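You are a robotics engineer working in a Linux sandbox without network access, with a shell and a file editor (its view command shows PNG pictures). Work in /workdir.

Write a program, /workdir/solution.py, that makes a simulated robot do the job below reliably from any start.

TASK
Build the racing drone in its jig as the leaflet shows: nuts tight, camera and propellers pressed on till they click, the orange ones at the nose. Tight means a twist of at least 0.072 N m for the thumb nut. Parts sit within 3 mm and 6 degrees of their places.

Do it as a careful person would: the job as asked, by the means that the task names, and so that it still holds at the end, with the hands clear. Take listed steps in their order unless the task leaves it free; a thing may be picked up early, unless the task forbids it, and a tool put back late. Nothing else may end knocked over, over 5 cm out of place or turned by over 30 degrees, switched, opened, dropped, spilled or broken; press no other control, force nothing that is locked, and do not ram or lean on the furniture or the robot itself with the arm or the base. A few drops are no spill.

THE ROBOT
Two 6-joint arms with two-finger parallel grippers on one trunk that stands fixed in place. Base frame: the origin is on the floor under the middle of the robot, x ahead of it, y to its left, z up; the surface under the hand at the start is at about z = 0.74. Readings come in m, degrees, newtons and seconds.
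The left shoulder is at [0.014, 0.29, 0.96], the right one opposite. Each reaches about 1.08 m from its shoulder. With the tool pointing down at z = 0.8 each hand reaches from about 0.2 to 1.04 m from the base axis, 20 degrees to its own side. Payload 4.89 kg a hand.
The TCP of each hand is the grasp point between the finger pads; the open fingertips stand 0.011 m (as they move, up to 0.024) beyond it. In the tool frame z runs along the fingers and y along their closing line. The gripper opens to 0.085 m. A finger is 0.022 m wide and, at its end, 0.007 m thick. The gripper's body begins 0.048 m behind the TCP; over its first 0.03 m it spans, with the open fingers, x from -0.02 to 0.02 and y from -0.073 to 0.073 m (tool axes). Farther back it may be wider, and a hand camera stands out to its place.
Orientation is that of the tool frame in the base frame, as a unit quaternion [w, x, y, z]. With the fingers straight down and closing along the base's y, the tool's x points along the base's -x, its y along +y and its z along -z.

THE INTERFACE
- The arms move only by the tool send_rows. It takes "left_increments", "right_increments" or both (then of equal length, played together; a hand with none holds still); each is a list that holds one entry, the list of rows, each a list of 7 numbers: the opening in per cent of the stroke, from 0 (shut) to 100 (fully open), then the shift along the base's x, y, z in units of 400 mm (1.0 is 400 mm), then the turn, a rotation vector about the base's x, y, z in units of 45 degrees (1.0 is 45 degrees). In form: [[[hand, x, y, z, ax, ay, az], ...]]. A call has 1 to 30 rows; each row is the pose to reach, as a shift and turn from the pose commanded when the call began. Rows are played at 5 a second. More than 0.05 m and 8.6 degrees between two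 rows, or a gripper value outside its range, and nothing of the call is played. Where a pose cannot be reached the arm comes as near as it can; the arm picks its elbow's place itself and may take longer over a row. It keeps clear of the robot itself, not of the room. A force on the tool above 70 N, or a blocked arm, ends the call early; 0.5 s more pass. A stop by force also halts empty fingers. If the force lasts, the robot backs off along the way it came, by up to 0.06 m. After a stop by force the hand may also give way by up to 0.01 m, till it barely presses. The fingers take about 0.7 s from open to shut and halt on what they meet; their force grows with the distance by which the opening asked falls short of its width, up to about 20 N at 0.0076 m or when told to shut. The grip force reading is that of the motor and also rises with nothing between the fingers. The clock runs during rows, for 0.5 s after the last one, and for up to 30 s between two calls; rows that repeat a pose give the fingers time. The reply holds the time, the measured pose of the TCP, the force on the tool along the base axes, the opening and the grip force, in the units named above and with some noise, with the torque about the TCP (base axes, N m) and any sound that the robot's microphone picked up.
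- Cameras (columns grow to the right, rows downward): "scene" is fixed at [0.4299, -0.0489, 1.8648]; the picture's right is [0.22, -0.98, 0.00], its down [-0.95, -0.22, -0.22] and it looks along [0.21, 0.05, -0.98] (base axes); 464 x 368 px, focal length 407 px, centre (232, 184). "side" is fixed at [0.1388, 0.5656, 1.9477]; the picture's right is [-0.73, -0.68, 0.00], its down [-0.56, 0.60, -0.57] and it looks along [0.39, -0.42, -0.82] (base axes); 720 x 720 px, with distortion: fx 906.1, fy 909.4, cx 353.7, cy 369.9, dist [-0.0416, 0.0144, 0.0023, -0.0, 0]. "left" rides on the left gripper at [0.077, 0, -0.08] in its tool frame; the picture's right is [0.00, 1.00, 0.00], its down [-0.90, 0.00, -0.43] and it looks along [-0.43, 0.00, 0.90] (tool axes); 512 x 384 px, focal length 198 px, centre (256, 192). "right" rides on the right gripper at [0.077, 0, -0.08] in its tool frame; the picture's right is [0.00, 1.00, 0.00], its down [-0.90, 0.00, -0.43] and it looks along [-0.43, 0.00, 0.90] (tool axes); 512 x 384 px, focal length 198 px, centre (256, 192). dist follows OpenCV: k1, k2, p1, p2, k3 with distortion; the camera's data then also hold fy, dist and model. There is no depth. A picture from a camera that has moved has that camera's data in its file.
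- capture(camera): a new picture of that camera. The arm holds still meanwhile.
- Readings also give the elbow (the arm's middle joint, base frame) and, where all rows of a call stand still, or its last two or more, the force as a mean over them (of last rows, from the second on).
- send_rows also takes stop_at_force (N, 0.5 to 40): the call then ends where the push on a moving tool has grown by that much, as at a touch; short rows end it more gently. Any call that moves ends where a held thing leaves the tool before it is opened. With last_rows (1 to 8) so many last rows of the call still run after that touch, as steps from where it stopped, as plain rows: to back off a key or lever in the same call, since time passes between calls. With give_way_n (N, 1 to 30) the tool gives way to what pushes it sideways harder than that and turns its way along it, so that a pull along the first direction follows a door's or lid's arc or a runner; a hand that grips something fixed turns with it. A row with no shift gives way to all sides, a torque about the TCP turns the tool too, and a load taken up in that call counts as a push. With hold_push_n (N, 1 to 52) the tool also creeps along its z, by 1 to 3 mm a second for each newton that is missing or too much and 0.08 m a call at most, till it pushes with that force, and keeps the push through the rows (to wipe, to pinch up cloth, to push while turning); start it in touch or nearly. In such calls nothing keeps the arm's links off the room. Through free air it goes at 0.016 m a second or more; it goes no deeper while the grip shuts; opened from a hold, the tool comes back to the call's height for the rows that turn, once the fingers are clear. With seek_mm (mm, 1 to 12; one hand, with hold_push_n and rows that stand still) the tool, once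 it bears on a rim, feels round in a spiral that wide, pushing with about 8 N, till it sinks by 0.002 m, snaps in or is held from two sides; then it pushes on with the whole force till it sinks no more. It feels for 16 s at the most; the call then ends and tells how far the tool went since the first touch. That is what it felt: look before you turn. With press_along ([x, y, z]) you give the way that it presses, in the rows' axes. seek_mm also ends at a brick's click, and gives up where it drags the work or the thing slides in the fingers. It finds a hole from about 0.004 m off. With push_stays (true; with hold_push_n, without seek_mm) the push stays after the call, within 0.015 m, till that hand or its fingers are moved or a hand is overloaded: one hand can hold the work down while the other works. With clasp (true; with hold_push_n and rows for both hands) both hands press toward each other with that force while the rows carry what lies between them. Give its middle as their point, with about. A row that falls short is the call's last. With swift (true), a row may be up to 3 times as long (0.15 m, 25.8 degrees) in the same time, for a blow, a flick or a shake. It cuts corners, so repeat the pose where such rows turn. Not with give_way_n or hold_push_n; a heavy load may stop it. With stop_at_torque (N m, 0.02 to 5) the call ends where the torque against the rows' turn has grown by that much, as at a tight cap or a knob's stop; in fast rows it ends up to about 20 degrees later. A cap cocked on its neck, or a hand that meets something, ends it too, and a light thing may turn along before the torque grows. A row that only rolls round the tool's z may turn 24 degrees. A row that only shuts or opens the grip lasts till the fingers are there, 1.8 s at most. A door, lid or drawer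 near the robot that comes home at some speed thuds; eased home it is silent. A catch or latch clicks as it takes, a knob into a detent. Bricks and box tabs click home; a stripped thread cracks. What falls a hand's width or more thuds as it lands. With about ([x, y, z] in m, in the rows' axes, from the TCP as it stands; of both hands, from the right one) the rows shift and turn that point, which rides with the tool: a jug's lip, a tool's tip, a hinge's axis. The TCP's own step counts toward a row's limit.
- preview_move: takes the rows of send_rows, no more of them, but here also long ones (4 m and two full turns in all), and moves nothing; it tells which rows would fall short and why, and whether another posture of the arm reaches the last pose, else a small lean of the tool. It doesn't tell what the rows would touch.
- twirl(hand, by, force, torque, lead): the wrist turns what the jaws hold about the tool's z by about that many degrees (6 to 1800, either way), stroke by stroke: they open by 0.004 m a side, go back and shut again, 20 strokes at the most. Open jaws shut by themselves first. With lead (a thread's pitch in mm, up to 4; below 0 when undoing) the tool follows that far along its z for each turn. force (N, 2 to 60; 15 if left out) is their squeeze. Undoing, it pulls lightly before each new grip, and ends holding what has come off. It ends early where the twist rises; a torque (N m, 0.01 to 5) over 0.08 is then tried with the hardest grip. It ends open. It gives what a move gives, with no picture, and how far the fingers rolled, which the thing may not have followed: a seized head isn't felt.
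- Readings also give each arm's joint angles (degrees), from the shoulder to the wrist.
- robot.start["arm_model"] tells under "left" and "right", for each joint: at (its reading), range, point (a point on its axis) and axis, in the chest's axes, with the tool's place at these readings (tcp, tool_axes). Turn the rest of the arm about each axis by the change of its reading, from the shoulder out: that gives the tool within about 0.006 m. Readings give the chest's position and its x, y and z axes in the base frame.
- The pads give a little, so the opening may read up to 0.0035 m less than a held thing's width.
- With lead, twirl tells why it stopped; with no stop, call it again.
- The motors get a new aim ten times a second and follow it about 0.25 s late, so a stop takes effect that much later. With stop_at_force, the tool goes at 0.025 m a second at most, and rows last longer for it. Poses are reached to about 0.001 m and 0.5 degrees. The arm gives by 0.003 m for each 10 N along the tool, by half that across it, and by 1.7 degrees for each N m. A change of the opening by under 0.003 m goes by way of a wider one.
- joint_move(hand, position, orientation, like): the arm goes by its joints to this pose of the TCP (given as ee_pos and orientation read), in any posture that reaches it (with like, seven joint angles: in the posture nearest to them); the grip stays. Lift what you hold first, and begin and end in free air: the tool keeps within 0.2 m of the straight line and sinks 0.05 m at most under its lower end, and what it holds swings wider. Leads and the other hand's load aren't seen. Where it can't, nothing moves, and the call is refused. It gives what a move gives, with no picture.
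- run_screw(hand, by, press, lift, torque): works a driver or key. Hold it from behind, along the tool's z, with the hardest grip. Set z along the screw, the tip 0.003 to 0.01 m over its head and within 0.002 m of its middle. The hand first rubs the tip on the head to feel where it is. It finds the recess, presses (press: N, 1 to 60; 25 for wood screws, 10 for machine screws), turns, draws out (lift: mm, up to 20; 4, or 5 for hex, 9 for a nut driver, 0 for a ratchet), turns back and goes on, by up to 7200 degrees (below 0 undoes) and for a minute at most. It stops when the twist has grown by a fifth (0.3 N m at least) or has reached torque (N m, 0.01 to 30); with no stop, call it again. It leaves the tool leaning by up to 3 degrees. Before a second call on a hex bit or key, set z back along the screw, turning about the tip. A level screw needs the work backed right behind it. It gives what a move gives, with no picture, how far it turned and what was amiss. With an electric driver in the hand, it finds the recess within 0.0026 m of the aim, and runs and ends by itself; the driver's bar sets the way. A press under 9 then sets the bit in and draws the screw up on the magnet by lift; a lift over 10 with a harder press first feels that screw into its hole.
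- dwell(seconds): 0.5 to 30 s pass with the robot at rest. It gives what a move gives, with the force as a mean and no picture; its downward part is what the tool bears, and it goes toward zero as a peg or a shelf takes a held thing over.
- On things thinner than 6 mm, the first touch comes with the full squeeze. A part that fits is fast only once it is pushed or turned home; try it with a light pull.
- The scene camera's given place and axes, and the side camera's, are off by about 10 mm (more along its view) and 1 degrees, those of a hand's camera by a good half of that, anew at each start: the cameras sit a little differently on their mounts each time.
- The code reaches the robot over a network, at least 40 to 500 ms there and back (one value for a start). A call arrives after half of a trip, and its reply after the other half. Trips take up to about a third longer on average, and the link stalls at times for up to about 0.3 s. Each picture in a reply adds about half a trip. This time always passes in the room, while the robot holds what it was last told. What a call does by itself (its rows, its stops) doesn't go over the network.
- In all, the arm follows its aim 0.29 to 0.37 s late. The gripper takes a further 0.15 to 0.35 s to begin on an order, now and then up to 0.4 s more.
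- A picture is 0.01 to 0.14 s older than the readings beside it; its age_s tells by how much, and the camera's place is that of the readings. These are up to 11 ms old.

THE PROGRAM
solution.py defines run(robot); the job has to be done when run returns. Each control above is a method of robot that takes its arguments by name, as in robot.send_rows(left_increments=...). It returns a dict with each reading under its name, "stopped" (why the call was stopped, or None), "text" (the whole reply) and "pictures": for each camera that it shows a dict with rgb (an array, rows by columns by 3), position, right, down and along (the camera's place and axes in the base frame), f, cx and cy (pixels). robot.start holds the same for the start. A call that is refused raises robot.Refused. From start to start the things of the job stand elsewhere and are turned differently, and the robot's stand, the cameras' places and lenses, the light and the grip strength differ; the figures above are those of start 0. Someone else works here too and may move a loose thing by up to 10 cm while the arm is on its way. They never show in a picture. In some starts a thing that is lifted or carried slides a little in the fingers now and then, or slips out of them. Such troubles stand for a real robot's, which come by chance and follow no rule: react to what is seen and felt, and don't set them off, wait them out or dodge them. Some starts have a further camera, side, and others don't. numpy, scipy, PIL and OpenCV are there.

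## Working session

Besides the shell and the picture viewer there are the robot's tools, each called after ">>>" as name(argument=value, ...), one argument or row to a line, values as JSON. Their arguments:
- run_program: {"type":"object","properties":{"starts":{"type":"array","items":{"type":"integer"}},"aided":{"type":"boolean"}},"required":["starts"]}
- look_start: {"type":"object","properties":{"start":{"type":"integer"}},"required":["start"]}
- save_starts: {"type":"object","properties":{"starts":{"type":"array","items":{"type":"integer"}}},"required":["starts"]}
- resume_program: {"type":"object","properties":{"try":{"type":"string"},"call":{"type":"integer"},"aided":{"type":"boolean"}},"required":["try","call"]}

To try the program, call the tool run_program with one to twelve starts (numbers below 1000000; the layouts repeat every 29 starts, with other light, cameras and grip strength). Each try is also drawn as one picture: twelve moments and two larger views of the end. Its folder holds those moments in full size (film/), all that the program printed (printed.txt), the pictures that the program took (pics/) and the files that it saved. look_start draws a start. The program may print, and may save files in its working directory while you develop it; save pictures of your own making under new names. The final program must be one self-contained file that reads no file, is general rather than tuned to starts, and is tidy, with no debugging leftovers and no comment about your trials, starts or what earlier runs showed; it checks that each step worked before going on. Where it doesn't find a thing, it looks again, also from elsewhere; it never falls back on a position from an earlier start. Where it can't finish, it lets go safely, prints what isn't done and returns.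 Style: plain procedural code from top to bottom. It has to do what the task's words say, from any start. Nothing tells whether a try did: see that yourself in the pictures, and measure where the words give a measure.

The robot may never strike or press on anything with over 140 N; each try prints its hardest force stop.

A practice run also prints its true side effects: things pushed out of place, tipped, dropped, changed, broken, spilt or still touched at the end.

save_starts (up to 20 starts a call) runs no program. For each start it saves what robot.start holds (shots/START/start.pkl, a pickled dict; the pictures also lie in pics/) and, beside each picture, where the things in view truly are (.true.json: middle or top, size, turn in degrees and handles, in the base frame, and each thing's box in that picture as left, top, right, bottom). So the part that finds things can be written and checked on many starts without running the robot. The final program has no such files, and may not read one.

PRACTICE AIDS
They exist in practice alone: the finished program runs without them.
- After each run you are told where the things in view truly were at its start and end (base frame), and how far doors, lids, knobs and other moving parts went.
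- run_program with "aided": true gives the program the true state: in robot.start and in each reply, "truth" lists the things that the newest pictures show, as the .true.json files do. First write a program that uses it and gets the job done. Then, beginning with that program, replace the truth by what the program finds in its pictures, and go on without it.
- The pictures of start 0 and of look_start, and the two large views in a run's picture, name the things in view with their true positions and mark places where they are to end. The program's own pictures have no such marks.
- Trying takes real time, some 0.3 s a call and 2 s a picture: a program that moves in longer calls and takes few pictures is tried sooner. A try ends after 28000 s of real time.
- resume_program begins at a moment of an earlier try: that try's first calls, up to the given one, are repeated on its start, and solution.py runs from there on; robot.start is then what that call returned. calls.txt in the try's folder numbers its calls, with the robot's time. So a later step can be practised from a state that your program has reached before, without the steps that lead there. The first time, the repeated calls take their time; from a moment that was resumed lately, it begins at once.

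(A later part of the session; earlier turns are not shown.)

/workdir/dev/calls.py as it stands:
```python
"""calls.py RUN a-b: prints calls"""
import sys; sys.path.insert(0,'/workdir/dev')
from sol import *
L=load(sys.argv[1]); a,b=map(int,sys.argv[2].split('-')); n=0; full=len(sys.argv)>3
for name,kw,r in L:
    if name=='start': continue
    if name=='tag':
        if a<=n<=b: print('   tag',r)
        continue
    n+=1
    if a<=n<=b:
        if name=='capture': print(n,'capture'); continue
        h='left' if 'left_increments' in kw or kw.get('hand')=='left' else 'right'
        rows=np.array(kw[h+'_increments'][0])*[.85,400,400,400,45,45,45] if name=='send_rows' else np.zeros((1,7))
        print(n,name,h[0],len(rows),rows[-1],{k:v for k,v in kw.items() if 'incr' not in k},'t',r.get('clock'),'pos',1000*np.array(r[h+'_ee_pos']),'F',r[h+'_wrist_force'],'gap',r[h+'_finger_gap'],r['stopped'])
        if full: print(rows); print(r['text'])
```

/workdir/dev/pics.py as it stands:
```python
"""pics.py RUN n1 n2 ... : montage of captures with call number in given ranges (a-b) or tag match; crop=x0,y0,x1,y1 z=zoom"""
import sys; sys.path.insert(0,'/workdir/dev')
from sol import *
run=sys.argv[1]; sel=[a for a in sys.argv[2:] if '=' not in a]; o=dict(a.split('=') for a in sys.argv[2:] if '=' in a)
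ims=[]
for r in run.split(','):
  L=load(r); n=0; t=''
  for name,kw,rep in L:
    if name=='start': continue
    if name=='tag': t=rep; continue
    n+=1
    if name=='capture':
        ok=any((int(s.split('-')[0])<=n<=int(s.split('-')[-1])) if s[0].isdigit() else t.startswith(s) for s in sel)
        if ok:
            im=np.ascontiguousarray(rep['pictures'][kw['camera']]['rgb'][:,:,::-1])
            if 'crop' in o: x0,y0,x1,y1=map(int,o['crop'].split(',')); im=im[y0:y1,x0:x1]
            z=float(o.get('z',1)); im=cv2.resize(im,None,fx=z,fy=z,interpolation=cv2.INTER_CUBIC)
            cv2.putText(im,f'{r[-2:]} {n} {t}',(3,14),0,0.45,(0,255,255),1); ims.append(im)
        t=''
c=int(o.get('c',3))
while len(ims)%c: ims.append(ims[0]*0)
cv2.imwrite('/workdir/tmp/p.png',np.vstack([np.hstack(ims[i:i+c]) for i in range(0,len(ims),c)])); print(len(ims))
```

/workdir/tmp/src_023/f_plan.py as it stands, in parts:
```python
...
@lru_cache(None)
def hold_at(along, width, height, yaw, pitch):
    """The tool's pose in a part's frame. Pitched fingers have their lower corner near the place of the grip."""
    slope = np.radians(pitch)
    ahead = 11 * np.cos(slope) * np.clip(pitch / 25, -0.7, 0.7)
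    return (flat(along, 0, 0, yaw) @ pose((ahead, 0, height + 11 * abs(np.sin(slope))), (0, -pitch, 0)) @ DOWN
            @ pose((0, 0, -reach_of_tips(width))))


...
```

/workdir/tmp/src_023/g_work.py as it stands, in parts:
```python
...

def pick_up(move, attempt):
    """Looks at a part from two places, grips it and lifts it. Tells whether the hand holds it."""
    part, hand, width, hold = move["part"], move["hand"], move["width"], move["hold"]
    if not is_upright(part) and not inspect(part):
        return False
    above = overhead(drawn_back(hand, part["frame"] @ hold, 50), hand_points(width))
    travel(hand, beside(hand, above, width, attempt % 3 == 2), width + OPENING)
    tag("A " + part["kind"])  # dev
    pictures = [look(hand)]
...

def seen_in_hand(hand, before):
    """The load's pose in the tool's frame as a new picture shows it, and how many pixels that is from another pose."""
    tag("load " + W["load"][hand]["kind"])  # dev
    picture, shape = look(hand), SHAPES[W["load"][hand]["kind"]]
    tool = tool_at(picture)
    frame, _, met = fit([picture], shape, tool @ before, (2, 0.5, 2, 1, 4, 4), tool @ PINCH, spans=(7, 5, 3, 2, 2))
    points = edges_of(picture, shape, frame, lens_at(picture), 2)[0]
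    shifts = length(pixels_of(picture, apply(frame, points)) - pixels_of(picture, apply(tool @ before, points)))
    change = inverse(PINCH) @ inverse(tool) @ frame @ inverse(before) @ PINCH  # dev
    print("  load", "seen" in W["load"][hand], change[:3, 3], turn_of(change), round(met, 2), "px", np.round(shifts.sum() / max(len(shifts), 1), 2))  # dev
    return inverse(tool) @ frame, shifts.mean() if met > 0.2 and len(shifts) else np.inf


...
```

```bash
cd /workdir && grep -E "NOT|LOST|failed|hunt|NO MOVE|STRADDLE|leant|seek" runs/023_start*/out.txt | grep -v "_start150\|_start157" | cut -c1-210
```

```text
runs/023_start125/out.txt:  #65 t=139.6 r=29 seek 0.5 side [-2.65 -1.16]: err [0. 0. 0.] F [5.6 0.8 6.2] T [0.1, -0.05, -0.07] gap 15.8 the left tool went since the first touch: [-0.0014, -0.0006, -0.0033]
runs/023_start125/out.txt:  #182 t=344.6 r=5 NOT ON: err [-0.13  0.54  0.2 ] F [0.  0.3 0.1] T [-0.01, 0.01, -0.02] gap 18.9
runs/023_start125/out.txt:  #361 t=688.6 r=55 seek 0.2 side [-0.83 -1.4 ]: err [0. 0. 0.] F [ 1.8  0.6 -0.3] T [-0.01, 0.04, 0.03] gap 15.0 the right tool went since the first touch: [-0.0011, -0.0007, 0.0001] 
runs/023_start125/out.txt:  #453 t=913.3 r=69 seek 0.2 side [-0.52 -2.09]: err [0. 0. 0.] F [1.4 1.  0.5] T [-0.07, -0.01, 0.0] gap 13.7 the right tool went since the first touch: [-0.0013, -0.002, 0.0001] stop
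runs/023_start125/out.txt:  #612 t=1307.9 r=4 NOT ON: err [-1.33  0.04 -1.  ] F [-0.2 -0.8  0.3] T [-0.01, 0.03, 0.0] gap 14.7
runs/023_start125/out.txt:  #643 t=1359.7 r=13 seek 0.4 side [ 0.6  -0.04]: err [0. 0. 0.] F [-0.3  0.5  0.2] T [-0.01, 0.01, -0.01] gap 14.7 the right tool went since the first touch: [0.0, -0.0005, -0.0008] h
runs/023_start126/out.txt:  #119 t=212.3 r=21 seek 0.6 side [-0.63  2.09]: err [0. 0. 0.] F [-0.5 -0.3 -0.7] T [-0.07, 0.01, -0.06] gap 16.1 the left tool went since the first touch: [-0.0007, 0.0026, -0.0025] 
runs/023_start126/out.txt:  #198 t=343.3 r=15 seek 0.4 side [-0.15 -0.23]: err [0. 0. 0.] F [-0.2  0.1  1.3] T [-0.03, 0.01, -0.03] gap 18.8 the left tool went since the first touch: [-0.0006, -0.0002, -0.0008]
runs/023_start126/out.txt:  #219 t=384.2 r=47 seek 0.3 side [-1.3 -1.2]: err [0. 0. 0.] F [1.1 0.7 1. ] T [-0.02, 0.0, -0.01] gap 11.4 the left tool went since the first touch: [-0.0019, -0.0015, -0.0001] stopp
runs/023_start126/out.txt:  #242 t=433.3 r=50 seek 0.5 side [-0.35 -1.66]: err [0. 0. 0.] F [1.3 1.5 0.8] T [0.0, -0.05, -0.02] gap 11.4 the right tool went since the first touch: [-0.001, -0.0028, 0.0] stopped
runs/023_start126/out.txt:  #426 t=842.1 r=82 seek 0.1 side [-0.54 -1.05]: err [0. 0. 0.] F [ 0.8  0.4 -0.3] T [-0.08, 0.01, -0.01] gap 13.9 the right tool went since the first touch: [-0.0015, -0.0014, -0.0048
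runs/023_start126/out.txt:  #556 t=1208.7 r=5 NOT ON: err [-3.14 -0.37 -1.8 ] F [-0.1 -0.6 -1. ] T [-0.01, 0.0, -0.01] gap 14.8
runs/023_start126/out.txt:  #578 t=1244.4 r=4 NOT ON: err [ 0.25 -0.74  2.2 ] F [ 0.2 -0.1  0.9] T [-0.01, -0.01, -0.02] gap 14.6
runs/023_start126/out.txt:  #605 t=1288.3 r=10 seek 0.3 side [ 0.01 -0.15]: err [0. 0. 0.] F [-0.5  0.3  0.9] T [-0.05, 0.0, -0.01] gap 14.9 the left tool went since the first touch: [0.0, -0.0001, -0.0008] hea
runs/023_start149/out.txt:  #131 t=227.3 r=3 LOST: err [0. 0. 0.] F [-0.6  2.1  0.3] T [-0.13, -0.07, -0.02] gap 0.0 heard: thud stopped in row 9 (left hand): the held thing left the tool; the commanded pose is
runs/023_start149/out.txt:  hunt arm [564.6  301.15 757.  ] [(array([598.83, 198.27, 740.  , 109.32]), (np.float64(0.0), np.int64(0)), np.float64(0.6642856900654142))]
runs/023_start149/out.txt:  #172 t=296.9 r=15 seek 0.5 side [0.92 0.63]: err [0. 0. 0.] F [ 0.6 -0.2  0.2] T [0.05, 0.02, -0.02] gap 42.1 the left tool went since the first touch: [0.0011, 0.001, -0.0241] stopp
runs/023_start149/out.txt:  #289 t=497.3 r=47 seek 0.3 side [-0.39 -0.34]: err [0. 0. 0.] F [ 0.5 -0.5  0.4] T [0.03, -0.01, -0.01] gap 12.3 the right tool went since the first touch: [0.0001, -0.0014, -0.042] 
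runs/023_start149/out.txt:  #302 t=515.7 r=3 LOST: err [0. 0. 0.] F [ 0.3  1.1 -1.4] T [-0.01, -0.04, 0.01] gap 0.2 stopped in row 8 (right hand): the held thing left the tool; the commanded pose is now the mea
runs/023_start149/out.txt:  hunt top plate [ 610.52 -367.65  744.55] [(array([ 657.56, -219.05,  740.  ,  140.43]), (np.float64(0.0), np.int64(0)), np.float64(0.7383214942962525))]
runs/023_start149/out.txt:  #377 t=676.5 r=60 seek 0.5 side [-0.87 -0.95]: err [0. 0. 0.] F [ 1.8 -1.1 -0.7] T [0.0, 0.04, 0.03] gap 14.6 the right tool went since the first touch: [-0.0007, -0.0017, -0.0038] s
runs/023_start149/out.txt:  #406 t=766.5 r=95 seek 0.4 side [-0.33 -2.31]: err [0. 0. 0.] F [ 0.9  2.5 -0.4] T [-0.04, -0.01, -0.02] gap 15.0 the right tool went since the first touch: [-0.0006, -0.003, -0.0048
runs/023_start151/out.txt:  #102 t=226.4 r=40 seek -0.2 side [-1.1   1.58]: err [0. 0. 0.] F [4.3 2.2 5.4] T [0.01, 0.07, 0.07] gap 15.9 the left tool went since the first touch: [-0.0008, 0.0021, -0.0004]
runs/023_start151/out.txt:NO MOVE []
runs/023_start151/out.txt:  hunt speed controller [573.9  420.06 744.5 ] [(array([ 573.94,  426.07,  740.  , -115.35]), (np.float64(0.0), np.int64(0)), np.float64(0.9024144869215291))]
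runs/023_start151/out.txt:  #172 t=377.7 r=58 seek 0.7 side [0.86 1.25]: err [0. 0. 0.] F [-0.7 -0.4  1.3] T [0.0, -0.03, 0.0] gap 41.9 the left tool went since the first touch: [0.0015, 0.0001, 0.0001] stopped
runs/023_start151/out.txt:  #191 t=414.0 r=22 seek 0.6 side [ 0.43 -0.91]: err [0. 0. 0.] F [-1.  -1.1 -0.1] T [0.02, -0.01, 0.0] gap 38.1 the left tool went since the first touch: [0.0008, 0.0002, -0.015] stop
runs/023_start151/out.txt:  #213 t=455.7 r=20 seek 0.4 side [-0.24  0.51]: err [0. 0. 0.] F [ 0.2 -1.   1.5] T [0.02, -0.02, -0.02] gap 19.2 the left tool went since the first touch: [-0.0007, 0.0003, -0.0054] 
runs/023_start151/out.txt:  #236 t=505.0 r=45 seek 0.7 side [1.61 1.  ]: err [0. 0. 0.] F [-1.7 -0.5  0.4] T [0.02, 0.01, -0.01] gap 11.1 the left tool went since the first touch: [0.0019, 0.0011, 0.0] stopped 
runs/023_start151/out.txt:  #276 t=591.7 r=49 seek 0.4 side [1.59 1.59]: err [0. 0. 0.] F [-0.5  0.   1.6] T [-0.02, 0.03, -0.02] gap 11.2 the right tool went since the first touch: [0.0012, 0.0024, 0.0] stoppe
runs/023_start151/out.txt:  #382 t=833.0 r=67 seek 0.1 side [-1.03  1.15]: err [0. 0. 0.] F [ 1.1 -0.8  0.6] T [0.03, 0.08, 0.01] gap 14.9 the right tool went since the first touch: [-0.0008, 0.0017, 0.0001] st
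runs/023_start151/out.txt:  #475 t=1084.3 r=77 seek 0.1 side [0.59 0.26]: err [0. 0. 0.] F [-0.8  1.4  0.3] T [-0.08, -0.02, 0.02] gap 14.0 the right tool went since the first touch: [0.0001, -0.0003, 0.0] stop
runs/023_start152/out.txt:  #145 t=253.8 r=15 seek 0.2 side [-0.52 -0.6 ]: err [0. 0. 0.] F [-0.3  0.6 -0.1] T [0.02, 0.0, -0.01] gap 16.1 the left tool went since the first touch: [-0.0017, -0.0008, -0.0477] s
runs/023_start152/out.txt:  #186 t=336.3 r=64 seek 2.3 side [-1.38  0.98]: err [0. 0. 0.] F [ 5.3 -5.9  5.2] T [-0.12, -0.19, 0.11] gap 41.9 the left tool went since the first touch: [-0.0025, 0.0017, -0.0009]
runs/023_start152/out.txt:  #231 t=410.8 r=9 seek 0.3 side [-0.22  0.08]: err [0. 0. 0.] F [0.3 0.1 1.2] T [-0.05, -0.02, 0.0] gap 18.8 the left tool went since the first touch: [-0.0004, 0.0002, -0.0008] heard
runs/023_start152/out.txt:  #291 t=517.2 r=46 seek 0.4 side [0.93 0.91]: err [0. 0. 0.] F [-0.5 -1.   0.6] T [-0.02, 0.01, -0.01] gap 12.0 the right tool went since the first touch: [0.0017, 0.0015, 0.0] stoppe
runs/023_start152/out.txt:  #310 t=547.0 r=8 NOT ON: err [ 0.8  -0.91  0.1 ] F [-0.4 -1.   0.1] T [0.03, -0.04, -0.02] gap 11.5
runs/023_start152/out.txt:  #459 t=856.6 r=62 seek 0.3 side [-1.14 -1.81]: err [0. 0. 0.] F [ 1.4  1.6 -0.1] T [-0.03, -0.01, -0.02] gap 14.7 the right tool went since the first touch: [-0.0013, -0.0021, -0.003
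runs/023_start152/out.txt:  #506 t=970.7 r=65 seek 0.4 side [ 0.99 -1.  ]: err [0. 0. 0.] F [-1.5  0.5  0.6] T [-0.08, -0.13, 0.01] gap 14.7 the right tool went since the first touch: [0.0013, -0.0012, 0.0] sto
runs/023_start152/out.txt:  #649 t=1320.0 r=24 seek 0.2 side [ 0.58 -0.36]: err [0. 0. 0.] F [-0.1  0.1 -0.2] T [0.02, -0.01, -0.02] gap 14.8 the right tool went since the first touch: [-0.0009, -0.0025, -0.008
runs/023_start152/out.txt:  #676 t=1366.1 r=13 seek 0.4 side [0.71 0.84]: err [0. 0. 0.] F [-0.4  0.3  0.3] T [0.0, 0.0, -0.01] gap 14.7 the right tool went since the first touch: [-0.0004, 0.0001, -0.0008] hea
runs/023_start152/out.txt:  #702 t=1404.1 r=12 seek 0.2 side [ 0.24 -1.1 ]: err [0. 0. 0.] F [-0.3  1.7 -0.3] T [0.04, 0.0, -0.04] gap 15.0 the right tool went since the first touch: [-0.0003, -0.0002, -0.0008]
runs/023_start153/out.txt:  #142 t=329.1 r=40 seek 48.1 side [ 3.52 -0.32]: err [0. 0. 0.] F [0.4 2.8 5.4] T [-0.1, -0.07, 0.06] gap 16.0 the left tool went since the first touch: [0.0032, 0.0004, -0.0002]
runs/023_start153/out.txt:  #142 t=329.1 r=40 NOT ON: err [0. 0. 0.] F [0.4 2.8 5.4] T [-0.1, -0.07, 0.06] gap 16.0 the left tool went since the first touch: [0.0032, 0.0004, -0.0002]
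runs/023_start153/out.txt:  #330 t=732.2 r=52 seek 0.1 side [-0.3  -1.45]: err [0. 0. 0.] F [0.4 1.4 0.6] T [-0.04, -0.02, -0.01] gap 14.1 the right tool went since the first touch: [0.0002, -0.0016, 0.0001] st
runs/023_start153/out.txt:  #359 t=832.4 r=84 seek 0.4 side [-0.35 -1.26]: err [0. 0. 0.] F [ 0.9 -0.3 -0.2] T [0.0, 0.09, 0.04] gap 14.0 the right tool went since the first touch: [-0.0004, -0.0018, -0.0047] s
runs/023_start153/out.txt:  #388 t=931.5 r=63 seek -0.1 side [-0.7  -2.07]: err [0. 0. 0.] F [-0.3  1.  -0.1] T [-0.09, -0.02, 0.01] gap 14.8 the right tool went since the first touch: [-0.0008, -0.002, 0.0001]
runs/023_start153/out.txt:  #417 t=1031.4 r=65 seek 0.3 side [ 0.56 -2.31]: err [0. 0. 0.] F [-1.1  0.6  0.7] T [-0.08, -0.02, -0.01] gap 15.1 the right tool went since the first touch: [-0.0002, -0.0022, -0.00
runs/023_start156/out.txt:  #184 t=331.6 r=58 seek 0.8 side [ 1.78 -0.96]: err [0. 0. 0.] F [-0.7 -0.3  0.9] T [0.0, 0.05, -0.01] gap 42.2 the left tool went since the first touch: [0.002, -0.0018, 0.0] stopped
runs/023_start156/out.txt:  #262 t=464.6 r=37 seek 0.7 side [-1.7  -0.09]: err [0. 0. 0.] F [ 1.8 -0.2  0. ] T [0.02, -0.03, 0.01] gap 12.0 the left tool went since the first touch: [-0.0024, 0.0009, 0.0] stopp
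runs/023_start156/out.txt:  #362 t=672.7 r=51 seek -0.0 side [-0.36 -2.02]: err [0. 0. 0.] F [0.8 1.2 0.4] T [-0.02, 0.0, 0.02] gap 14.0 the right tool went since the first touch: [-0.0004, -0.0015, -0.0002] st
runs/023_start156/out.txt:  #392 t=760.7 r=58 seek -0.5 side [ 0.68 -0.68]: err [0. 0. 0.] F [-0.8 -0.7  0. ] T [-0.02, 0.03, -0.03] gap 13.8 the right tool went since the first touch: [0.0007, -0.0002, -0.0003
runs/023_start156/out.txt:  #421 t=847.7 r=60 seek 0.1 side [ 0.8  -1.39]: err [0. 0. 0.] F [-1.   2.3  0.6] T [0.04, 0.01, 0.02] gap 14.9 the right tool went since the first touch: [0.0001, -0.0016, -0.0001] s
runs/023_start158/out.txt:  #82 t=164.5 r=29 seek 0.6 side [-1.68 -2.41]: err [0. 0. 0.] F [-4.7  1.7  5.7] T [-0.11, -0.08, 0.09] gap 16.0 the left tool went since the first touch: [-0.0011, -0.0024, -0.0029]
runs/023_start158/out.txt:  #123 t=248.2 r=54 seek 0.3 side [-2.3   1.28]: err [0. 0. 0.] F [ 0.  -0.2  4.7] T [-0.08, 0.11, 0.01] gap 15.7 the left tool went since the first touch: [-0.0032, 0.0022, -0.0003]
runs/023_start158/out.txt:  #161 t=320.1 r=29 seek 0.6 side [ 1.72 -0.21]: err [0. 0. 0.] F [-0.4  1.4  1.9] T [-0.01, -0.05, -0.03] gap 41.9 the left tool went since the first touch: [0.002, 0.0, -0.0001] stop
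runs/023_start158/out.txt:  #197 t=381.4 r=6 NOT ON: err [0.35 0.66 1.2 ] F [ 0.5  1.  -0.8] T [-0.03, 0.01, -0.01] gap 18.8
runs/023_start158/out.txt:  #305 t=565.6 r=58 seek 1.0 side [-0.03 -1.68]: err [0. 0. 0.] F [-0.4  0.6  0.1] T [-0.01, 0.0, 0.02] gap 12.0 the right tool went since the first touch: [-0.0008, -0.0022, 0.0001] s
runs/023_start158/out.txt:  #347 t=637.5 r=51 seek 0.2 side [-0.64 -0.6 ]: err [0. 0. 0.] F [ 1.8  0.9 -1.1] T [0.0, -0.08, -0.07] gap 14.2 the right tool went since the first touch: [-0.001, -0.0004, -0.0001] 
runs/023_start158/out.txt:  #406 t=808.0 r=71 seek -0.2 side [ 0.05 -0.92]: err [0. 0. 0.] F [0.4 1.  0.3] T [0.0, 0.01, 0.0] gap 14.2 the right tool went since the first touch: [0.0, -0.0016, -0.0001] stopped 
runs/023_start158/out.txt:  #434 t=892.9 r=66 seek -0.1 side [-0.83 -2.49]: err [0. 0. 0.] F [2.  0.6 1. ] T [-0.05, 0.0, -0.04] gap 14.8 the right tool went since the first touch: [-0.001, -0.002, 0.0] stopped
runs/023_start158/out.txt:  #661 t=1387.2 r=14 seek 0.5 side [-0.02 -0.05]: err [0. 0. 0.] F [ 0.4 -0.4  0.8] T [-0.02, -0.01, -0.02] gap 15.0 the right tool went since the first touch: [0.0002, 0.0003, -0.0008
runs/023_start161/out.txt:  #282 t=481.1 r=13 LOST: err [0. 0. 0.] F [-1.5 -0.8  0.9] T [0.14, -0.19, 0.01] gap 0.2 stopped in row 13 (right hand): the held thing left the tool; the commanded pose is now the me
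runs/023_start161/out.txt:  hunt top plate [ 456.05 -249.    744.55] []
runs/023_start161/out.txt:  hunt top plate [631.6 -23.4 857.8] [(array([633.87, -87.97, 740.  ,  67.86]), (np.float64(0.0), np.int64(0)), np.float64(0.5972465746330492))]
runs/023_start161/out.txt:NO MOVE [array([633.87, -87.97, 740.  ,  67.86])]
runs/023_start161/out.txt:  #297 t=505.2 r=6 grip failed: err [0. 0. 0.] F [ 0.1 -1.   1.3] T [0.06, -0.01, -0.04] gap 48.9 stopped in row 4 (right hand): FORCE
runs/023_start161/out.txt:  #304 t=518.5 r=8 grip failed: err [0. 0. 0.] F [-0.5 -1.1  1. ] T [0.01, -0.02, -0.02] gap 48.9 stopped in row 6 (right hand): FORCE
runs/023_start161/out.txt:  #312 t=533.5 r=3 grip failed: err [ 0.46  0.09 -0.09] F [-0.7  0.5  0. ] T [0.0, 0.04, -0.01] gap 44.6
runs/023_start161/out.txt:  #332 t=571.5 r=35 seek 0.4 side [-0.54  0.56]: err [0. 0. 0.] F [-0.5 -0.9 -0.1] T [0.01, 0.04, 0.01] gap 35.9 the right tool went since the first touch: [0.0001, -0.0009, -0.012] st
runs/023_start161/out.txt:  #408 t=771.6 r=58 seek 0.3 side [-0.05 -1.9 ]: err [0. 0. 0.] F [2.1 1.8 0.1] T [-0.08, 0.01, -0.05] gap 14.6 the right tool went since the first touch: [0.0006, -0.0027, -0.0047] st
runs/023_start161/out.txt:  #451 t=883.2 r=91 seek 0.1 side [-0.65 -1.45]: err [0. 0. 0.] F [2.  0.4 1.3] T [0.0, 0.07, 0.01] gap 14.6 the right tool went since the first touch: [-0.0009, -0.0019, -0.0048] stop
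runs/023_start161/out.txt:  #612 t=1276.9 r=3 LOST: err [0. 0. 0.] F [ 0.  -0.2  0.5] T [0.02, -0.04, -0.03] gap 0.1 heard: thud stopped in row 9 (right hand): the held thing left the tool; the commanded pose i
runs/023_start161/out.txt:  hunt teal propeller [ 763.81 -228.63  748.3 ] [(array([ 762.  , -202.82,  740.  ,   99.7 ]), (np.float64(0.0), np.int64(0)), np.float64(1.0))]
runs/023_start161/out.txt:  #663 t=1358.5 r=11 seek 0.3 side [0.42 0.07]: err [0. 0. 0.] F [ 0.1 -0.6  0.5] T [-0.01, -0.02, -0.02] gap 14.8 the right tool went since the first touch: [0.0005, -0.0002, -0.0008]
runs/023_start161/out.txt:  #686 t=1391.7 r=18 seek 0.2 side [ 0.01 -0.23]: err [0. 0. 0.] F [ 0.6 -0.7  0.6] T [-0.01, -0.06, 0.01] gap 14.8 the right tool went since the first touch: [-0.0008, -0.0006, -0.007
runs/023_start163/out.txt:  #136 t=278.6 r=2 LOST: err [0. 0. 0.] F [ 0.4  0.1 -0.1] T [0.0, -0.03, 0.01] gap 0.0 stopped in row 1 (left hand): the held thing left the tool; the commanded pose is now the measur
runs/023_start163/out.txt:  hunt arm [764.96 457.98 757.  ] []
runs/023_start163/out.txt:  hunt arm [667.9 219.4 853.7] [(array([604.79, 192.83, 740.  ,  35.22]), (np.float64(0.0), np.int64(0)), np.float64(0.7551470924826229))]
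runs/023_start163/out.txt:  #250 t=506.1 r=3 LOST: err [0. 0. 0.] F [-0.4  0.8  0.4] T [-0.05, -0.05, -0.01] gap 0.1 stopped in row 9 (right hand): the held thing left the tool; the commanded pose is now the me
runs/023_start163/out.txt:  hunt standoff [ 847.37 -318.32  754.7 ] [(array([ 823.88, -305.95,  745.82,   13.5 ]), (np.float64(0.0), np.int64(90)), np.float64(0.9547400984924503))]
runs/023_start163/out.txt:  #271 t=549.5 r=42 seek 0.5 side [0.31 0.86]: err [0. 0. 0.] F [ 0.5 -0.7  0. ] T [0.03, -0.01, 0.0] gap 12.0 the right tool went since the first touch: [0.0007, 0.0001, -0.0419] stop
runs/023_start163/out.txt:  #479 t=1033.3 r=60 seek 0.1 side [ 0.08 -2.94]: err [0. 0. 0.] F [0.  2.3 1. ] T [-0.07, -0.05, 0.01] gap 14.9 the right tool went since the first touch: [0.0002, -0.003, -0.0034] st
runs/023_start163/out.txt:  #523 t=1157.4 r=90 seek 0.3 side [0.71 0.91]: err [0. 0. 0.] F [ 1.2 -0.1  1. ] T [0.0, -0.02, 0.02] gap 14.1 the right tool went since the first touch: [0.0002, 0.001, 0.0] stopped 
```

```bash
cd /workdir && python3 dev/calls.py 023_start157 384-396 | cut -c1-330; python3 dev/pics.py 023_start157 384-402 c=3
```

```text
384 send_rows r 4 [ 0.  0.  0.  0. -0.  0.  0.] {} t 709.7 pos [ 484.1 -177.5  766.6] F [-0.3, 0.2, -0.1] gap 0.04 None
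   tag load top plate
385 capture
386 send_rows r 2 [ 0.  0.  0. 10. -0.  0.  0.] {} t 711.3 pos [ 482.8 -177.5  777.3] F [0.7, -1.0, -0.3] gap 0.04 None
387 send_rows r 16 [  0.   133.61 146.88  71.26   0.     0.   -81.95] {} t 715.4 pos [616.  -28.5 847.1] F [-0.4, -0.4, 0.1] gap 0.04 None
   tag load top plate
388 capture
389 send_rows r 4 [ 0.  0.  0. -5.  0.  0. -0.] {} t 717.5 pos [616.8 -28.6 841.8] F [0.3, 0.2, -0.8] gap 0.04 None
390 send_rows r 4 [ 0.    0.06 -1.36  0.91 -0.    0.    0.01] {} t 719.1 pos [617.3 -30.1 843.7] F [0.3, -0.9, -0.1] gap 0.04 None
391 send_rows r 4 [ 0.   -0.29 -0.31 -0.42 -0.    0.   -0.1 ] {} t 720.7 pos [616.9 -32.  842.9] F [0.0, 0.0, -0.8] gap 0.04 None
392 send_rows r 4 [ 0.   -0.01  1.02  0.14 -0.06  0.06 -0.1 ] {} t 722.3 pos [617.  -31.1 843.7] F [0.7, -0.3, -0.6] gap 0.04 None
393 send_rows r 4 [ 0.   -0.08  0.39 -0.42 -0.11 -0.    0.12] {} t 723.7 pos [617.  -31.3 844.7] F [-0.1, 0.0, -0.1] gap 0.0 stopped in row 4 (right hand): the force on the tool passed its limit at 70 N (the readings are from after the stop); the commanded pose is now the measured one
394 send_rows r 19 [  0.    0.    0.  -21.6   0.   -0.   -0. ] {'stop_at_force': 3.0} t 726.7 pos [616.8 -31.2 835. ] F [-0.7, 0.1, 1.4] gap 0.0 stopped in row 11 (right hand): the force on the tool changed by as much as was asked; the commanded pose now lies on the row's line, as far along as the tool got
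395 send_rows r 4 [30.  0.  0.  0.  0. -0.  0.] {} t 728.9 pos [616.8 -31.2 835. ] F [-0.5, -0.4, 0.0] gap 0.0301 None
   tag hunt top plate
396 send_rows r 9 [  85.   -133.53 -167.23   99.4     0.32    0.      0.49] {} t 731.7 pos [ 481.5 -198.8  934.8] F [-0.9, 0.1, -0.9] gap 0.085 None
6
```

View /workdir/tmp/p.png

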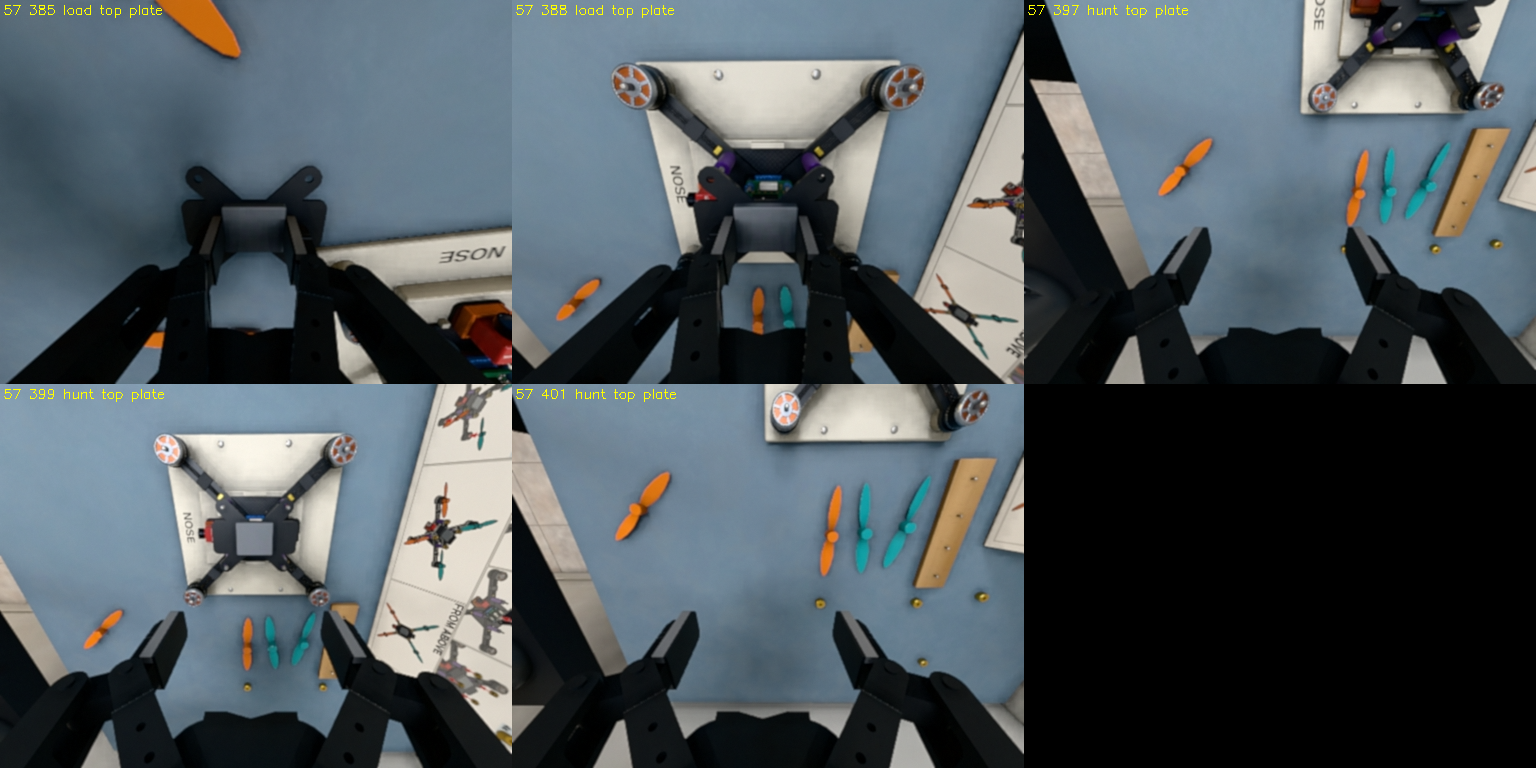

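```bash
cd /workdir && python3 dev/calls.py 023_start150 308-315 | cut -c1-250; python3 dev/pics.py 023_start150 305-322 c=3; for r in runs/01[2349]_* runs/023_*; do awk -v r=$r '/^MOVE/{k=$2" "$3} /LOST/{print r, k, $1, $0}' $r/out.txt | sed -E 's/err \[.*gap/gap/' | cut -c1-150; done
```

```text
308 send_rows r 1 [ 45.    -0.07   0.16 -10.    -0.     0.     0.  ] {} t 536.1 pos [ 411.  -388.6  783.1] F [-0.1, -0.1, 0.4] gap 0.0452 None
309 send_rows r 6 [ 45.   0.   0. -16.   0.   0.  -0.] {'stop_at_force': 4} t 538.0 pos [ 411.3 -388.7  767.1] F [-0.2, -0.4, 0.0] gap 0.0452 None
310 send_rows r 4 [ 0.  0.  0.  0.  0.  0. -0.] {} t 539.9 pos [ 411.3 -388.7  767.4] F [0.3, -1.0, 0.4] gap 0.036 None
   tag load top plate
311 capture
312 send_rows r 2 [ 0.  0.  0. 10.  0.  0.  0.] {} t 541.2 pos [ 411.2 -388.2  776.8] F [0.1, 0.0, -0.2] gap 0.036 None
313 send_rows r 16 [  0.   206.36 358.45  71.58   0.     0.    20.75] {} t 544.4 pos [580.1 -93.1 856. ] F [0.1, -0.1, 0.2] gap 0.0 stopped in row 13 (right hand): the held thing left the tool; the commanded pose is now the measured one
314 send_rows r 4 [30.  0.  0.  0.  0.  0.  0.] {} t 546.5 pos [579.6 -93.7 855.2] F [0.6, 0.4, 0.4] gap 0.0296 None
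   tag hunt top plate
315 send_rows r 11 [  85.   -148.1  -295.14   78.4     0.23    0.      3.44] {} t 549.6 pos [ 431.3 -389.4  933.8] F [0.1, -0.7, 0.2] gap 0.0852 None
9
runs/013_start16 teal propeller #502   #502 t=1126.2 r=1 LOST: gap 0.1 stopped in row 7 (right hand): the held thing left the tool; the commanded pose
runs/013_start6 teal propeller #633   #633 t=1272.1 r=3 LOST: gap 0.2 stopped in row 13 (right hand): the held thing left the tool; the commanded pose
runs/014_start26 speed controller #135   #135 t=262.4 r=3 LOST: gap 0.0 stopped in row 10 (left hand): the held thing left the tool; the commanded pos
runs/019_start125 standoff right #293   #293 t=521.0 r=3 LOST: gap 0.0 stopped in row 9 (right hand): the held thing left the tool; the commanded pose
runs/019_start126 nut right #391   #391 t=675.0 r=3 LOST: gap 0.0 stopped in row 10 (right hand): the held thing left the tool; the commanded pose is 
runs/023_start149 arm left #131   #131 t=227.3 r=3 LOST: gap 0.0 heard: thud stopped in row 9 (left hand): the held thing left the tool; the commanded
runs/023_start149 top plate #302   #302 t=515.7 r=3 LOST: gap 0.2 stopped in row 8 (right hand): the held thing left the tool; the commanded pose is n
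runs/023_start150 standoff left #189   #189 t=319.5 r=3 LOST: gap 0.0 heard: thud stopped in row 9 (left hand): the held thing left the tool; the comm
runs/023_start150 top plate #313   #313 t=544.4 r=9 LOST: gap 0.0 stopped in row 13 (right hand): the held thing left the tool; the commanded pose is 
runs/023_start157 speed controller #179   #179 t=324.6 r=4 LOST: gap 0.2 stopped in row 10 (left hand): the held thing left the tool; the commanded po
runs/023_start157 top plate #364   #364 t=680.3 r=2 LOST: gap 0.0 stopped in row 7 (right hand): the held thing left the tool; the commanded pose is n
runs/023_start157 top plate #394   #394 t=726.7 r=10 LOST: gap 0.0 stopped in row 11 (right hand): FORCE
runs/023_start161 top plate #282   #282 t=481.1 r=13 LOST: gap 0.2 stopped in row 13 (right hand): the held thing left the tool; the commanded pose is
runs/023_start161 teal propeller #612   #612 t=1276.9 r=3 LOST: gap 0.1 heard: thud stopped in row 9 (right hand): the held thing left the tool; the c
runs/023_start163 arm left #136   #136 t=278.6 r=2 LOST: gap 0.0 stopped in row 1 (left hand): the held thing left the tool; the commanded pose is now
runs/023_start163 standoff right #250   #250 t=506.1 r=3 LOST: gap 0.1 stopped in row 9 (right hand): the held thing left the tool; the commanded pose
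```

View /workdir/tmp/p.png

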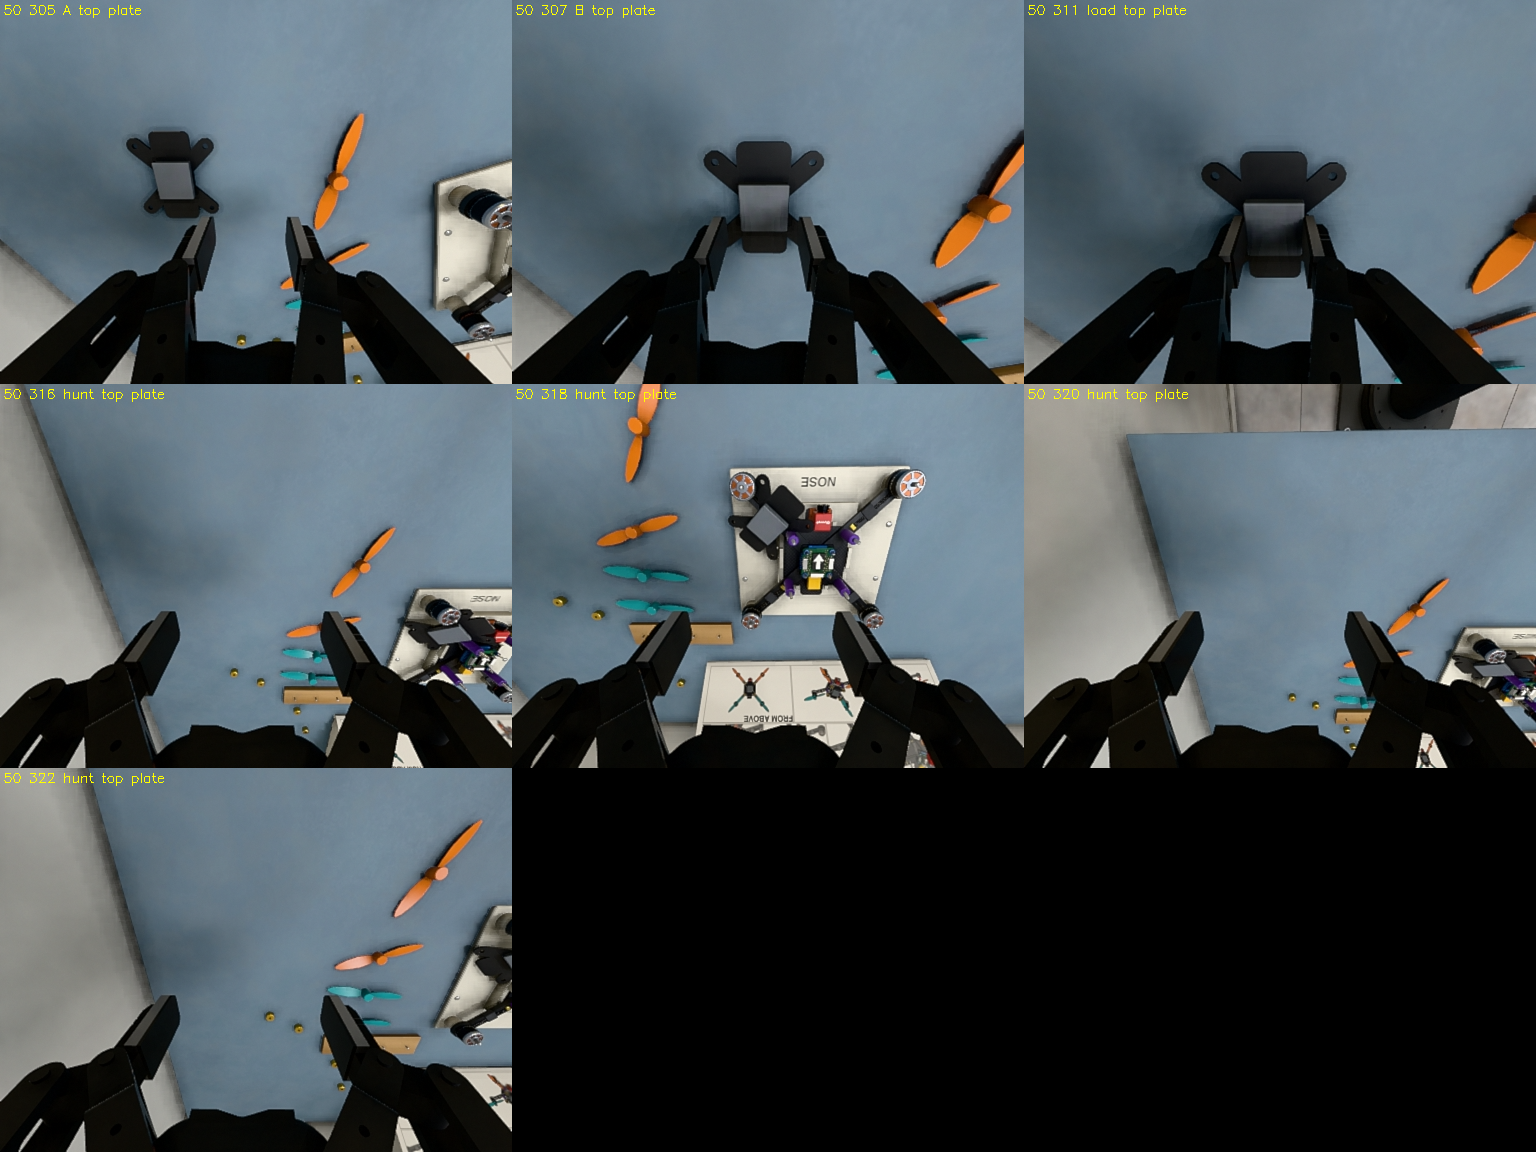

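```bash
cd /workdir && diff tmp/src_019/a_base.py src/a_base.py; grep -n "top plate" tmp/src_019/f_plan.py; python3 - <<'E'
import re
a=open('tmp/src_019/g_work.py').read(); 
i=a.index('def pick_up'); j=a.index('def seen_in_hand'); print(a[i:j])
a=open('tmp/src_019/f_plan.py').read(); i=a.index('def hold_at'); print(a[i:i+520])
E
for r in runs/01[349]_* runs/023_*; do n=$(awk '/^MOVE/{k=$2" "$3} /load True/{px=$NF} /NOT ON/{ if (last ~ /load True/) printf "%s(%s) ", k, px} /LOST/{printf "LOST:%s ", k} {last=$0}' $r/out.txt); [ -n "$n" ] && echo $r $n; done; ls -d runs/01[349]_* | wc -l
```

```text
12a13,14
> AROUND = np.array([(np.cos(angle), np.sin(angle)) for angle in np.arange(8) * np.pi / 4])
> PROPELLERS = ("orange propeller", "teal propeller")
230c232
<              loose=[], built=[], faults=[])
---
>              loose=[], built=[], dropped=False, faults=[])
119:    "top plate": [(0, 36, 4.2, (0, 180)), (0, 40, 4.2, (90, 270))],
def pick_up(move, attempt):
    """Looks at a part from two places, grips it and lifts it. Tells whether the hand holds it."""
    part, hand, width, hold = move["part"], move["hand"], move["width"], move["hold"]
    above = overhead(part["frame"] @ hold, hand_points(width))
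    travel(hand, beside(hand, above, width, attempt % 3 == 2), width + OPENING)
    tag("A " + part["kind"])  # dev
    pictures = [look(hand)]
    take_stock(pictures)
    if not examine(pictures, part):
        return False
    travel(hand, raised(part["frame"] @ hold, 26))
    tag("B " + part["kind"])  # dev
    pictures.append(look(hand))
    if not examine(pictures, part):
        return False
    draw_relief()
    grip = part["frame"] @ hold
    if cost_of_pose(hand, grip, width, part)[0] > 100:
        print("  no room")  # dev
        return False
    if reach_down(hand, grip, 0.9):
        squeeze(hand, 0)
        say(hand, "shut")  # dev
        if (0.55 * width if move["rough"] else width - 3) < W["gap"][hand] < width + 3:
            slip = (inverse(grip) @ W["tool"][hand])[:3, 3]
            load = {**part, "hold": hold @ pose(slip * (1, 0, 1)), "width": W["gap"][hand]}
            W["load"][hand], W["loose"] = load, without(W["loose"], part)
            load["seen"] = seen_in_hand(hand, inverse(load["hold"]))[0]
            glide(hand, raised(W["aim"][hand], 10), step=5, rest=0)
            return True
        squeeze(hand, width + OPENING)
    say(hand, "grip failed")  # dev
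    part.setdefault("failures", []).append(hold)
    return False



def hold_at(along, width, height, yaw, pitch):
    """The tool's pose in a part's frame. Pitched fingers have their lower corner near the place of the grip."""
    slope = np.radians(pitch)
    ahead = 11 * np.cos(slope) * np.clip(pitch / 25, -0.7, 0.7)
    return (flat(along, 0, 0, yaw) @ pose((ahead, 0, height + 11 * abs(np.sin(slope))), (0, -pitch, 0)) @ DOWN
            @ pose((0, 0, -reach_of_tips(width))))


def holds_on(part, pitches, rough):
    """The ways to hold a part as it lies: a cost, the width and t
runs/013_start16 LOST:teal propeller
runs/013_start6 LOST:teal propeller
runs/014_start26 LOST:speed controller
runs/014_start43 camera left(3.46)
runs/014_start52 arm left(2.5)
runs/019_start117 teal propeller(5.99)
runs/019_start125 flight controller(3.45) LOST:standoff right
runs/019_start126 arm left(1.97) camera left(3.26) top plate(5.52) LOST:nut right
runs/019_start133 arm left(1.81)
runs/019_start135 speed controller(3.05)
runs/023_start125 camera left(2.43) teal propeller(3.76)
runs/023_start126 teal propeller(6.65) teal propeller(2.25)
runs/023_start149 LOST:arm left LOST:top plate
runs/023_start150 LOST:standoff left LOST:top plate
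runs/023_start152 standoff right(2.02)
runs/023_start157 LOST:speed controller speed controller(3.93) LOST:top plate LOST:top plate
runs/023_start158 camera left(3.08)
runs/023_start161 LOST:top plate LOST:teal propeller
runs/023_start163 LOST:arm left LOST:standoff right
36
```

```bash
cd /workdir && for r in runs/01[349]_* runs/023_*; do awk -v r=$r '/^MOVE/{k=$2" "$3} k=="top plate" && /load (False|True)/{printf "%s ", $0} END{print r}' $r/out.txt | sed -E 's/load //g; s/ +/ /g' | cut -c1-200; done | awk 'NF>1' | tail -42
```

```text
 False [-0.33 0.08 0.83] [0.28 0.89 0.17] 0.81 px 0.51 True [ 0.38 -0.04 0.28] [-0.22 -0.23 -0.1 ] 0.48 px 0.69 runs/014_start18
 False [-0.1 -0.02 0.31] [0.1 0.17 0.04] 0.98 px 0.22 True [-0.1 -0.02 0.14] [ 0. 0.01 -0.02] 0.67 px 0.1 runs/014_start20
 False [-0.05 0.1 0.29] [-0.02 0.15 -0.02] 0.98 px 0.28 True [ 0.11 -0. -0.07] [-0.02 0. -0.02] 0.71 px 0.1 runs/014_start21
 False [-0.22 0.1 -0.13] [-0.01 -0.01 -0.02] 0.83 px 0.47 True [ 0.1 0.09 -0.06] [-0.19 -0. -0.12] 0.78 px 0.19 False [-0.14 0.11 -0.15] [-0.2 -0.07 0.06] 0.98 px 0.4 True [-0.03 0.01 0.1 ] [-0.09 -0.
 False [-0.58 -0.02 0.85] [0.23 0.93 0.1 ] 0.83 px 0.55 True [ 0.21 -0.09 0.14] [-0.21 0.09 -0.06] 0.52 px 0.39 runs/014_start25
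 False [-0.09 0.1 0.21] [0.04 0.29 0.23] 0.85 px 0.33 True [-0.02 -0.1 0.06] [-0.27 0.21 -0.2 ] 0.54 px 0.15 runs/014_start26
 False [-0.5 0.04 0.37] [0.19 0.2 0.11] 0.97 px 0.48 True [-0.06 0.05 0.11] [ 0.13 -0.02 -0.04] 0.69 px 0.11 runs/014_start28
 False [-0.09 -0.07 0.28] [-0.08 0.27 -0.15] 0.87 px 0.25 True [ 0.07 -0.01 0.11] [-0.03 -0.07 -0.01] 0.51 px 0.18 runs/014_start43
 False [-0.09 -0.06 0.3 ] [0.22 0.11 0.15] 0.96 px 0.27 True [ 0.02 -0. 0.11] [-0.02 0.14 0.01] 0.57 px 0.15 runs/014_start48
 False [-0.03 0.01 0.21] [-0.06 0.46 0.06] 0.95 px 0.21 True [ 0.25 -0.04 0.12] [-0.19 -0.21 -0.07] 0.56 px 0.4 runs/019_start116
 False [ 0.04 0.01 -0.11] [0.21 0.39 0.05] 0.83 px 0.17 True [-0. 0.03 0.02] [ 0.03 -0.33 0.01] 0.64 px 0.12 runs/019_start117
 False [ 0.02 -0.14 0.9 ] [0.03 0.15 0.06] 0.97 px 0.8 True [ 0.03 -0.02 -0.07] [-0.04 0.09 -0.03] 0.64 px 0.04 runs/019_start118
 False [-0.31 -0.05 0.6 ] [ 0.12 -0.27 0.09] 0.98 px 0.3 True [ 0.09 0. -0.02] [-0.03 -0.01 -0.07] 0.69 px 0.12 runs/019_start120
 False [0.2 0.06 0.39] [-0. 0.11 -0.1 ] 0.96 px 0.68 True [0.58 0.12 4.36] [-0.16 4.03 -0.03] 0.68 px 5.52 True [0.52 0.1 4.35] [-0.4 4.11 -0.16] 0.88 px 4.75 False [-0.22 0.12 0.24] [ 0.02 0.17 -0.17
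 False [-0.79 -0.03 0.42] [0.11 0.65 0.17] 0.83 px 0.85 True [-0.01 0.01 0.14] [ 0.01 -0.08 0.03] 0.58 px 0.14 runs/019_start127
 False [ 0.09 -0.14 0.3 ] [-0.28 0.46 -0.27] 0.83 px 0.55 True [ 0.03 -0.02 0.09] [-0.09 -0.01 -0.02] 0.54 px 0.14 runs/019_start130
 False [-0.4 0.01 0.32] [0.05 0.02 0.01] 0.98 px 0.3 True [ 0.18 -0.1 -0.02] [-0.05 -0.11 0.05] 0.65 px 0.27 runs/019_start131
 False [-0.53 -0.2 0.73] [0.13 0.33 0.16] 0.82 px 0.52 True [-0.02 0.03 0.23] [-0.01 -0.08 0.08] 0.52 px 0.17 runs/019_start133
 False [0.07 0.11 0.05] [ 0.18 0.24 -0.1 ] 0.97 px 0.24 True [ 0.04 -0. 0.04] [0.01 0.17 0.02] 0.53 px 0.12 runs/019_start135
 False [-0.2 0.04 0.01] [-0.22 0.22 0.23] 0.82 px 0.4 True [-0.01 0.03 0.16] [0.09 0.05 0.09] 0.68 px 0.14 runs/019_start139
 False [-0.16 0.09 0.13] [0.05 0.75 0.05] 0.84 px 0.36 True [0.03 0. 0.32] [-0.11 -0.37 0.03] 0.57 px 0.36 runs/023_start125
 False [-0.4 0.09 0.3 ] [-0.16 -0.14 0.14] 0.96 px 0.55 True [-0.01 0.05 0.1 ] [ 0.06 0.03 -0.04] 0.74 px 0.13 runs/023_start126
 False [-0.28 -0.03 0.75] [ 0.05 0.12 -0.11] 0.98 px 0.46 False [-0. -0.02 -0.54] [-0.07 1.8 -0.23] 0.72 px 0.73 True [-0.21 0. 0.33] [ 0.02 -0.2 0.16] 0.59 px 0.25 runs/023_start149
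 False [-0.12 0.01 0.18] [ 0.2 -0.05 0.06] 0.98 px 0.1 runs/023_start150
 False [-0.49 -0.06 0.85] [0.03 0.3 0.13] 0.97 px 0.52 True [0.09 0.01 0.01] [-0.01 -0.1 -0.06] 0.66 px 0.13 runs/023_start151
 False [-0.13 0.05 0.18] [ 0.09 0.16 -0.3 ] 0.84 px 0.39 True [-0.08 0.01 0.18] [ 0.05 0.04 -0. ] 0.63 px 0.13 runs/023_start152
 False [ 0.14 0. -0.34] [0.13 0.47 0.17] 0.97 px 0.25 True [-0. -0.03 0.13] [-0.08 -0.12 -0.06] 0.72 px 0.12 runs/023_start153
 False [-0.18 0.06 0.12] [0.08 0.32 0.25] 0.86 px 0.32 True [-0.05 -0. 0.15] [-0.03 0.06 -0.03] 0.52 px 0.12 runs/023_start156
 False [-0.38 -0.06 0.94] [-0.04 0.88 0.17] 0.82 px 0.53 False [-0.55 -0.07 1.03] [-0.12 0.88 0.19] 0.83 px 0.62 True [0.08 0.01 0.18] [-0.06 -0.21 -0.06] 0.55 px 0.23 runs/023_start157
 False [-0.01 0.07 0.18] [-0.02 0.24 -0.23] 0.94 px 0.31 True [0.03 0. 0.05] [ 0.03 -0.01 0.02] 0.69 px 0.09 runs/023_start158
 False [-0.48 -0.1 0.26] [-0. 0.48 0.15] 0.84 px 0.51 False [-0.19 -0.05 0.49] [-0.09 0.23 -0.34] 0.95 px 0.51 True [ 0.1 -0.04 0.06] [ 0.07 -0.02 0.07] 0.65 px 0.2 runs/023_start161
 False [-0.45 0.14 1.05] [0.17 0.94 0.28] 0.82 px 0.71 True [ 0.19 -0.05 0.18] [-0.15 -0.05 -0.05] 0.51 px 0.4 runs/023_start163
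```

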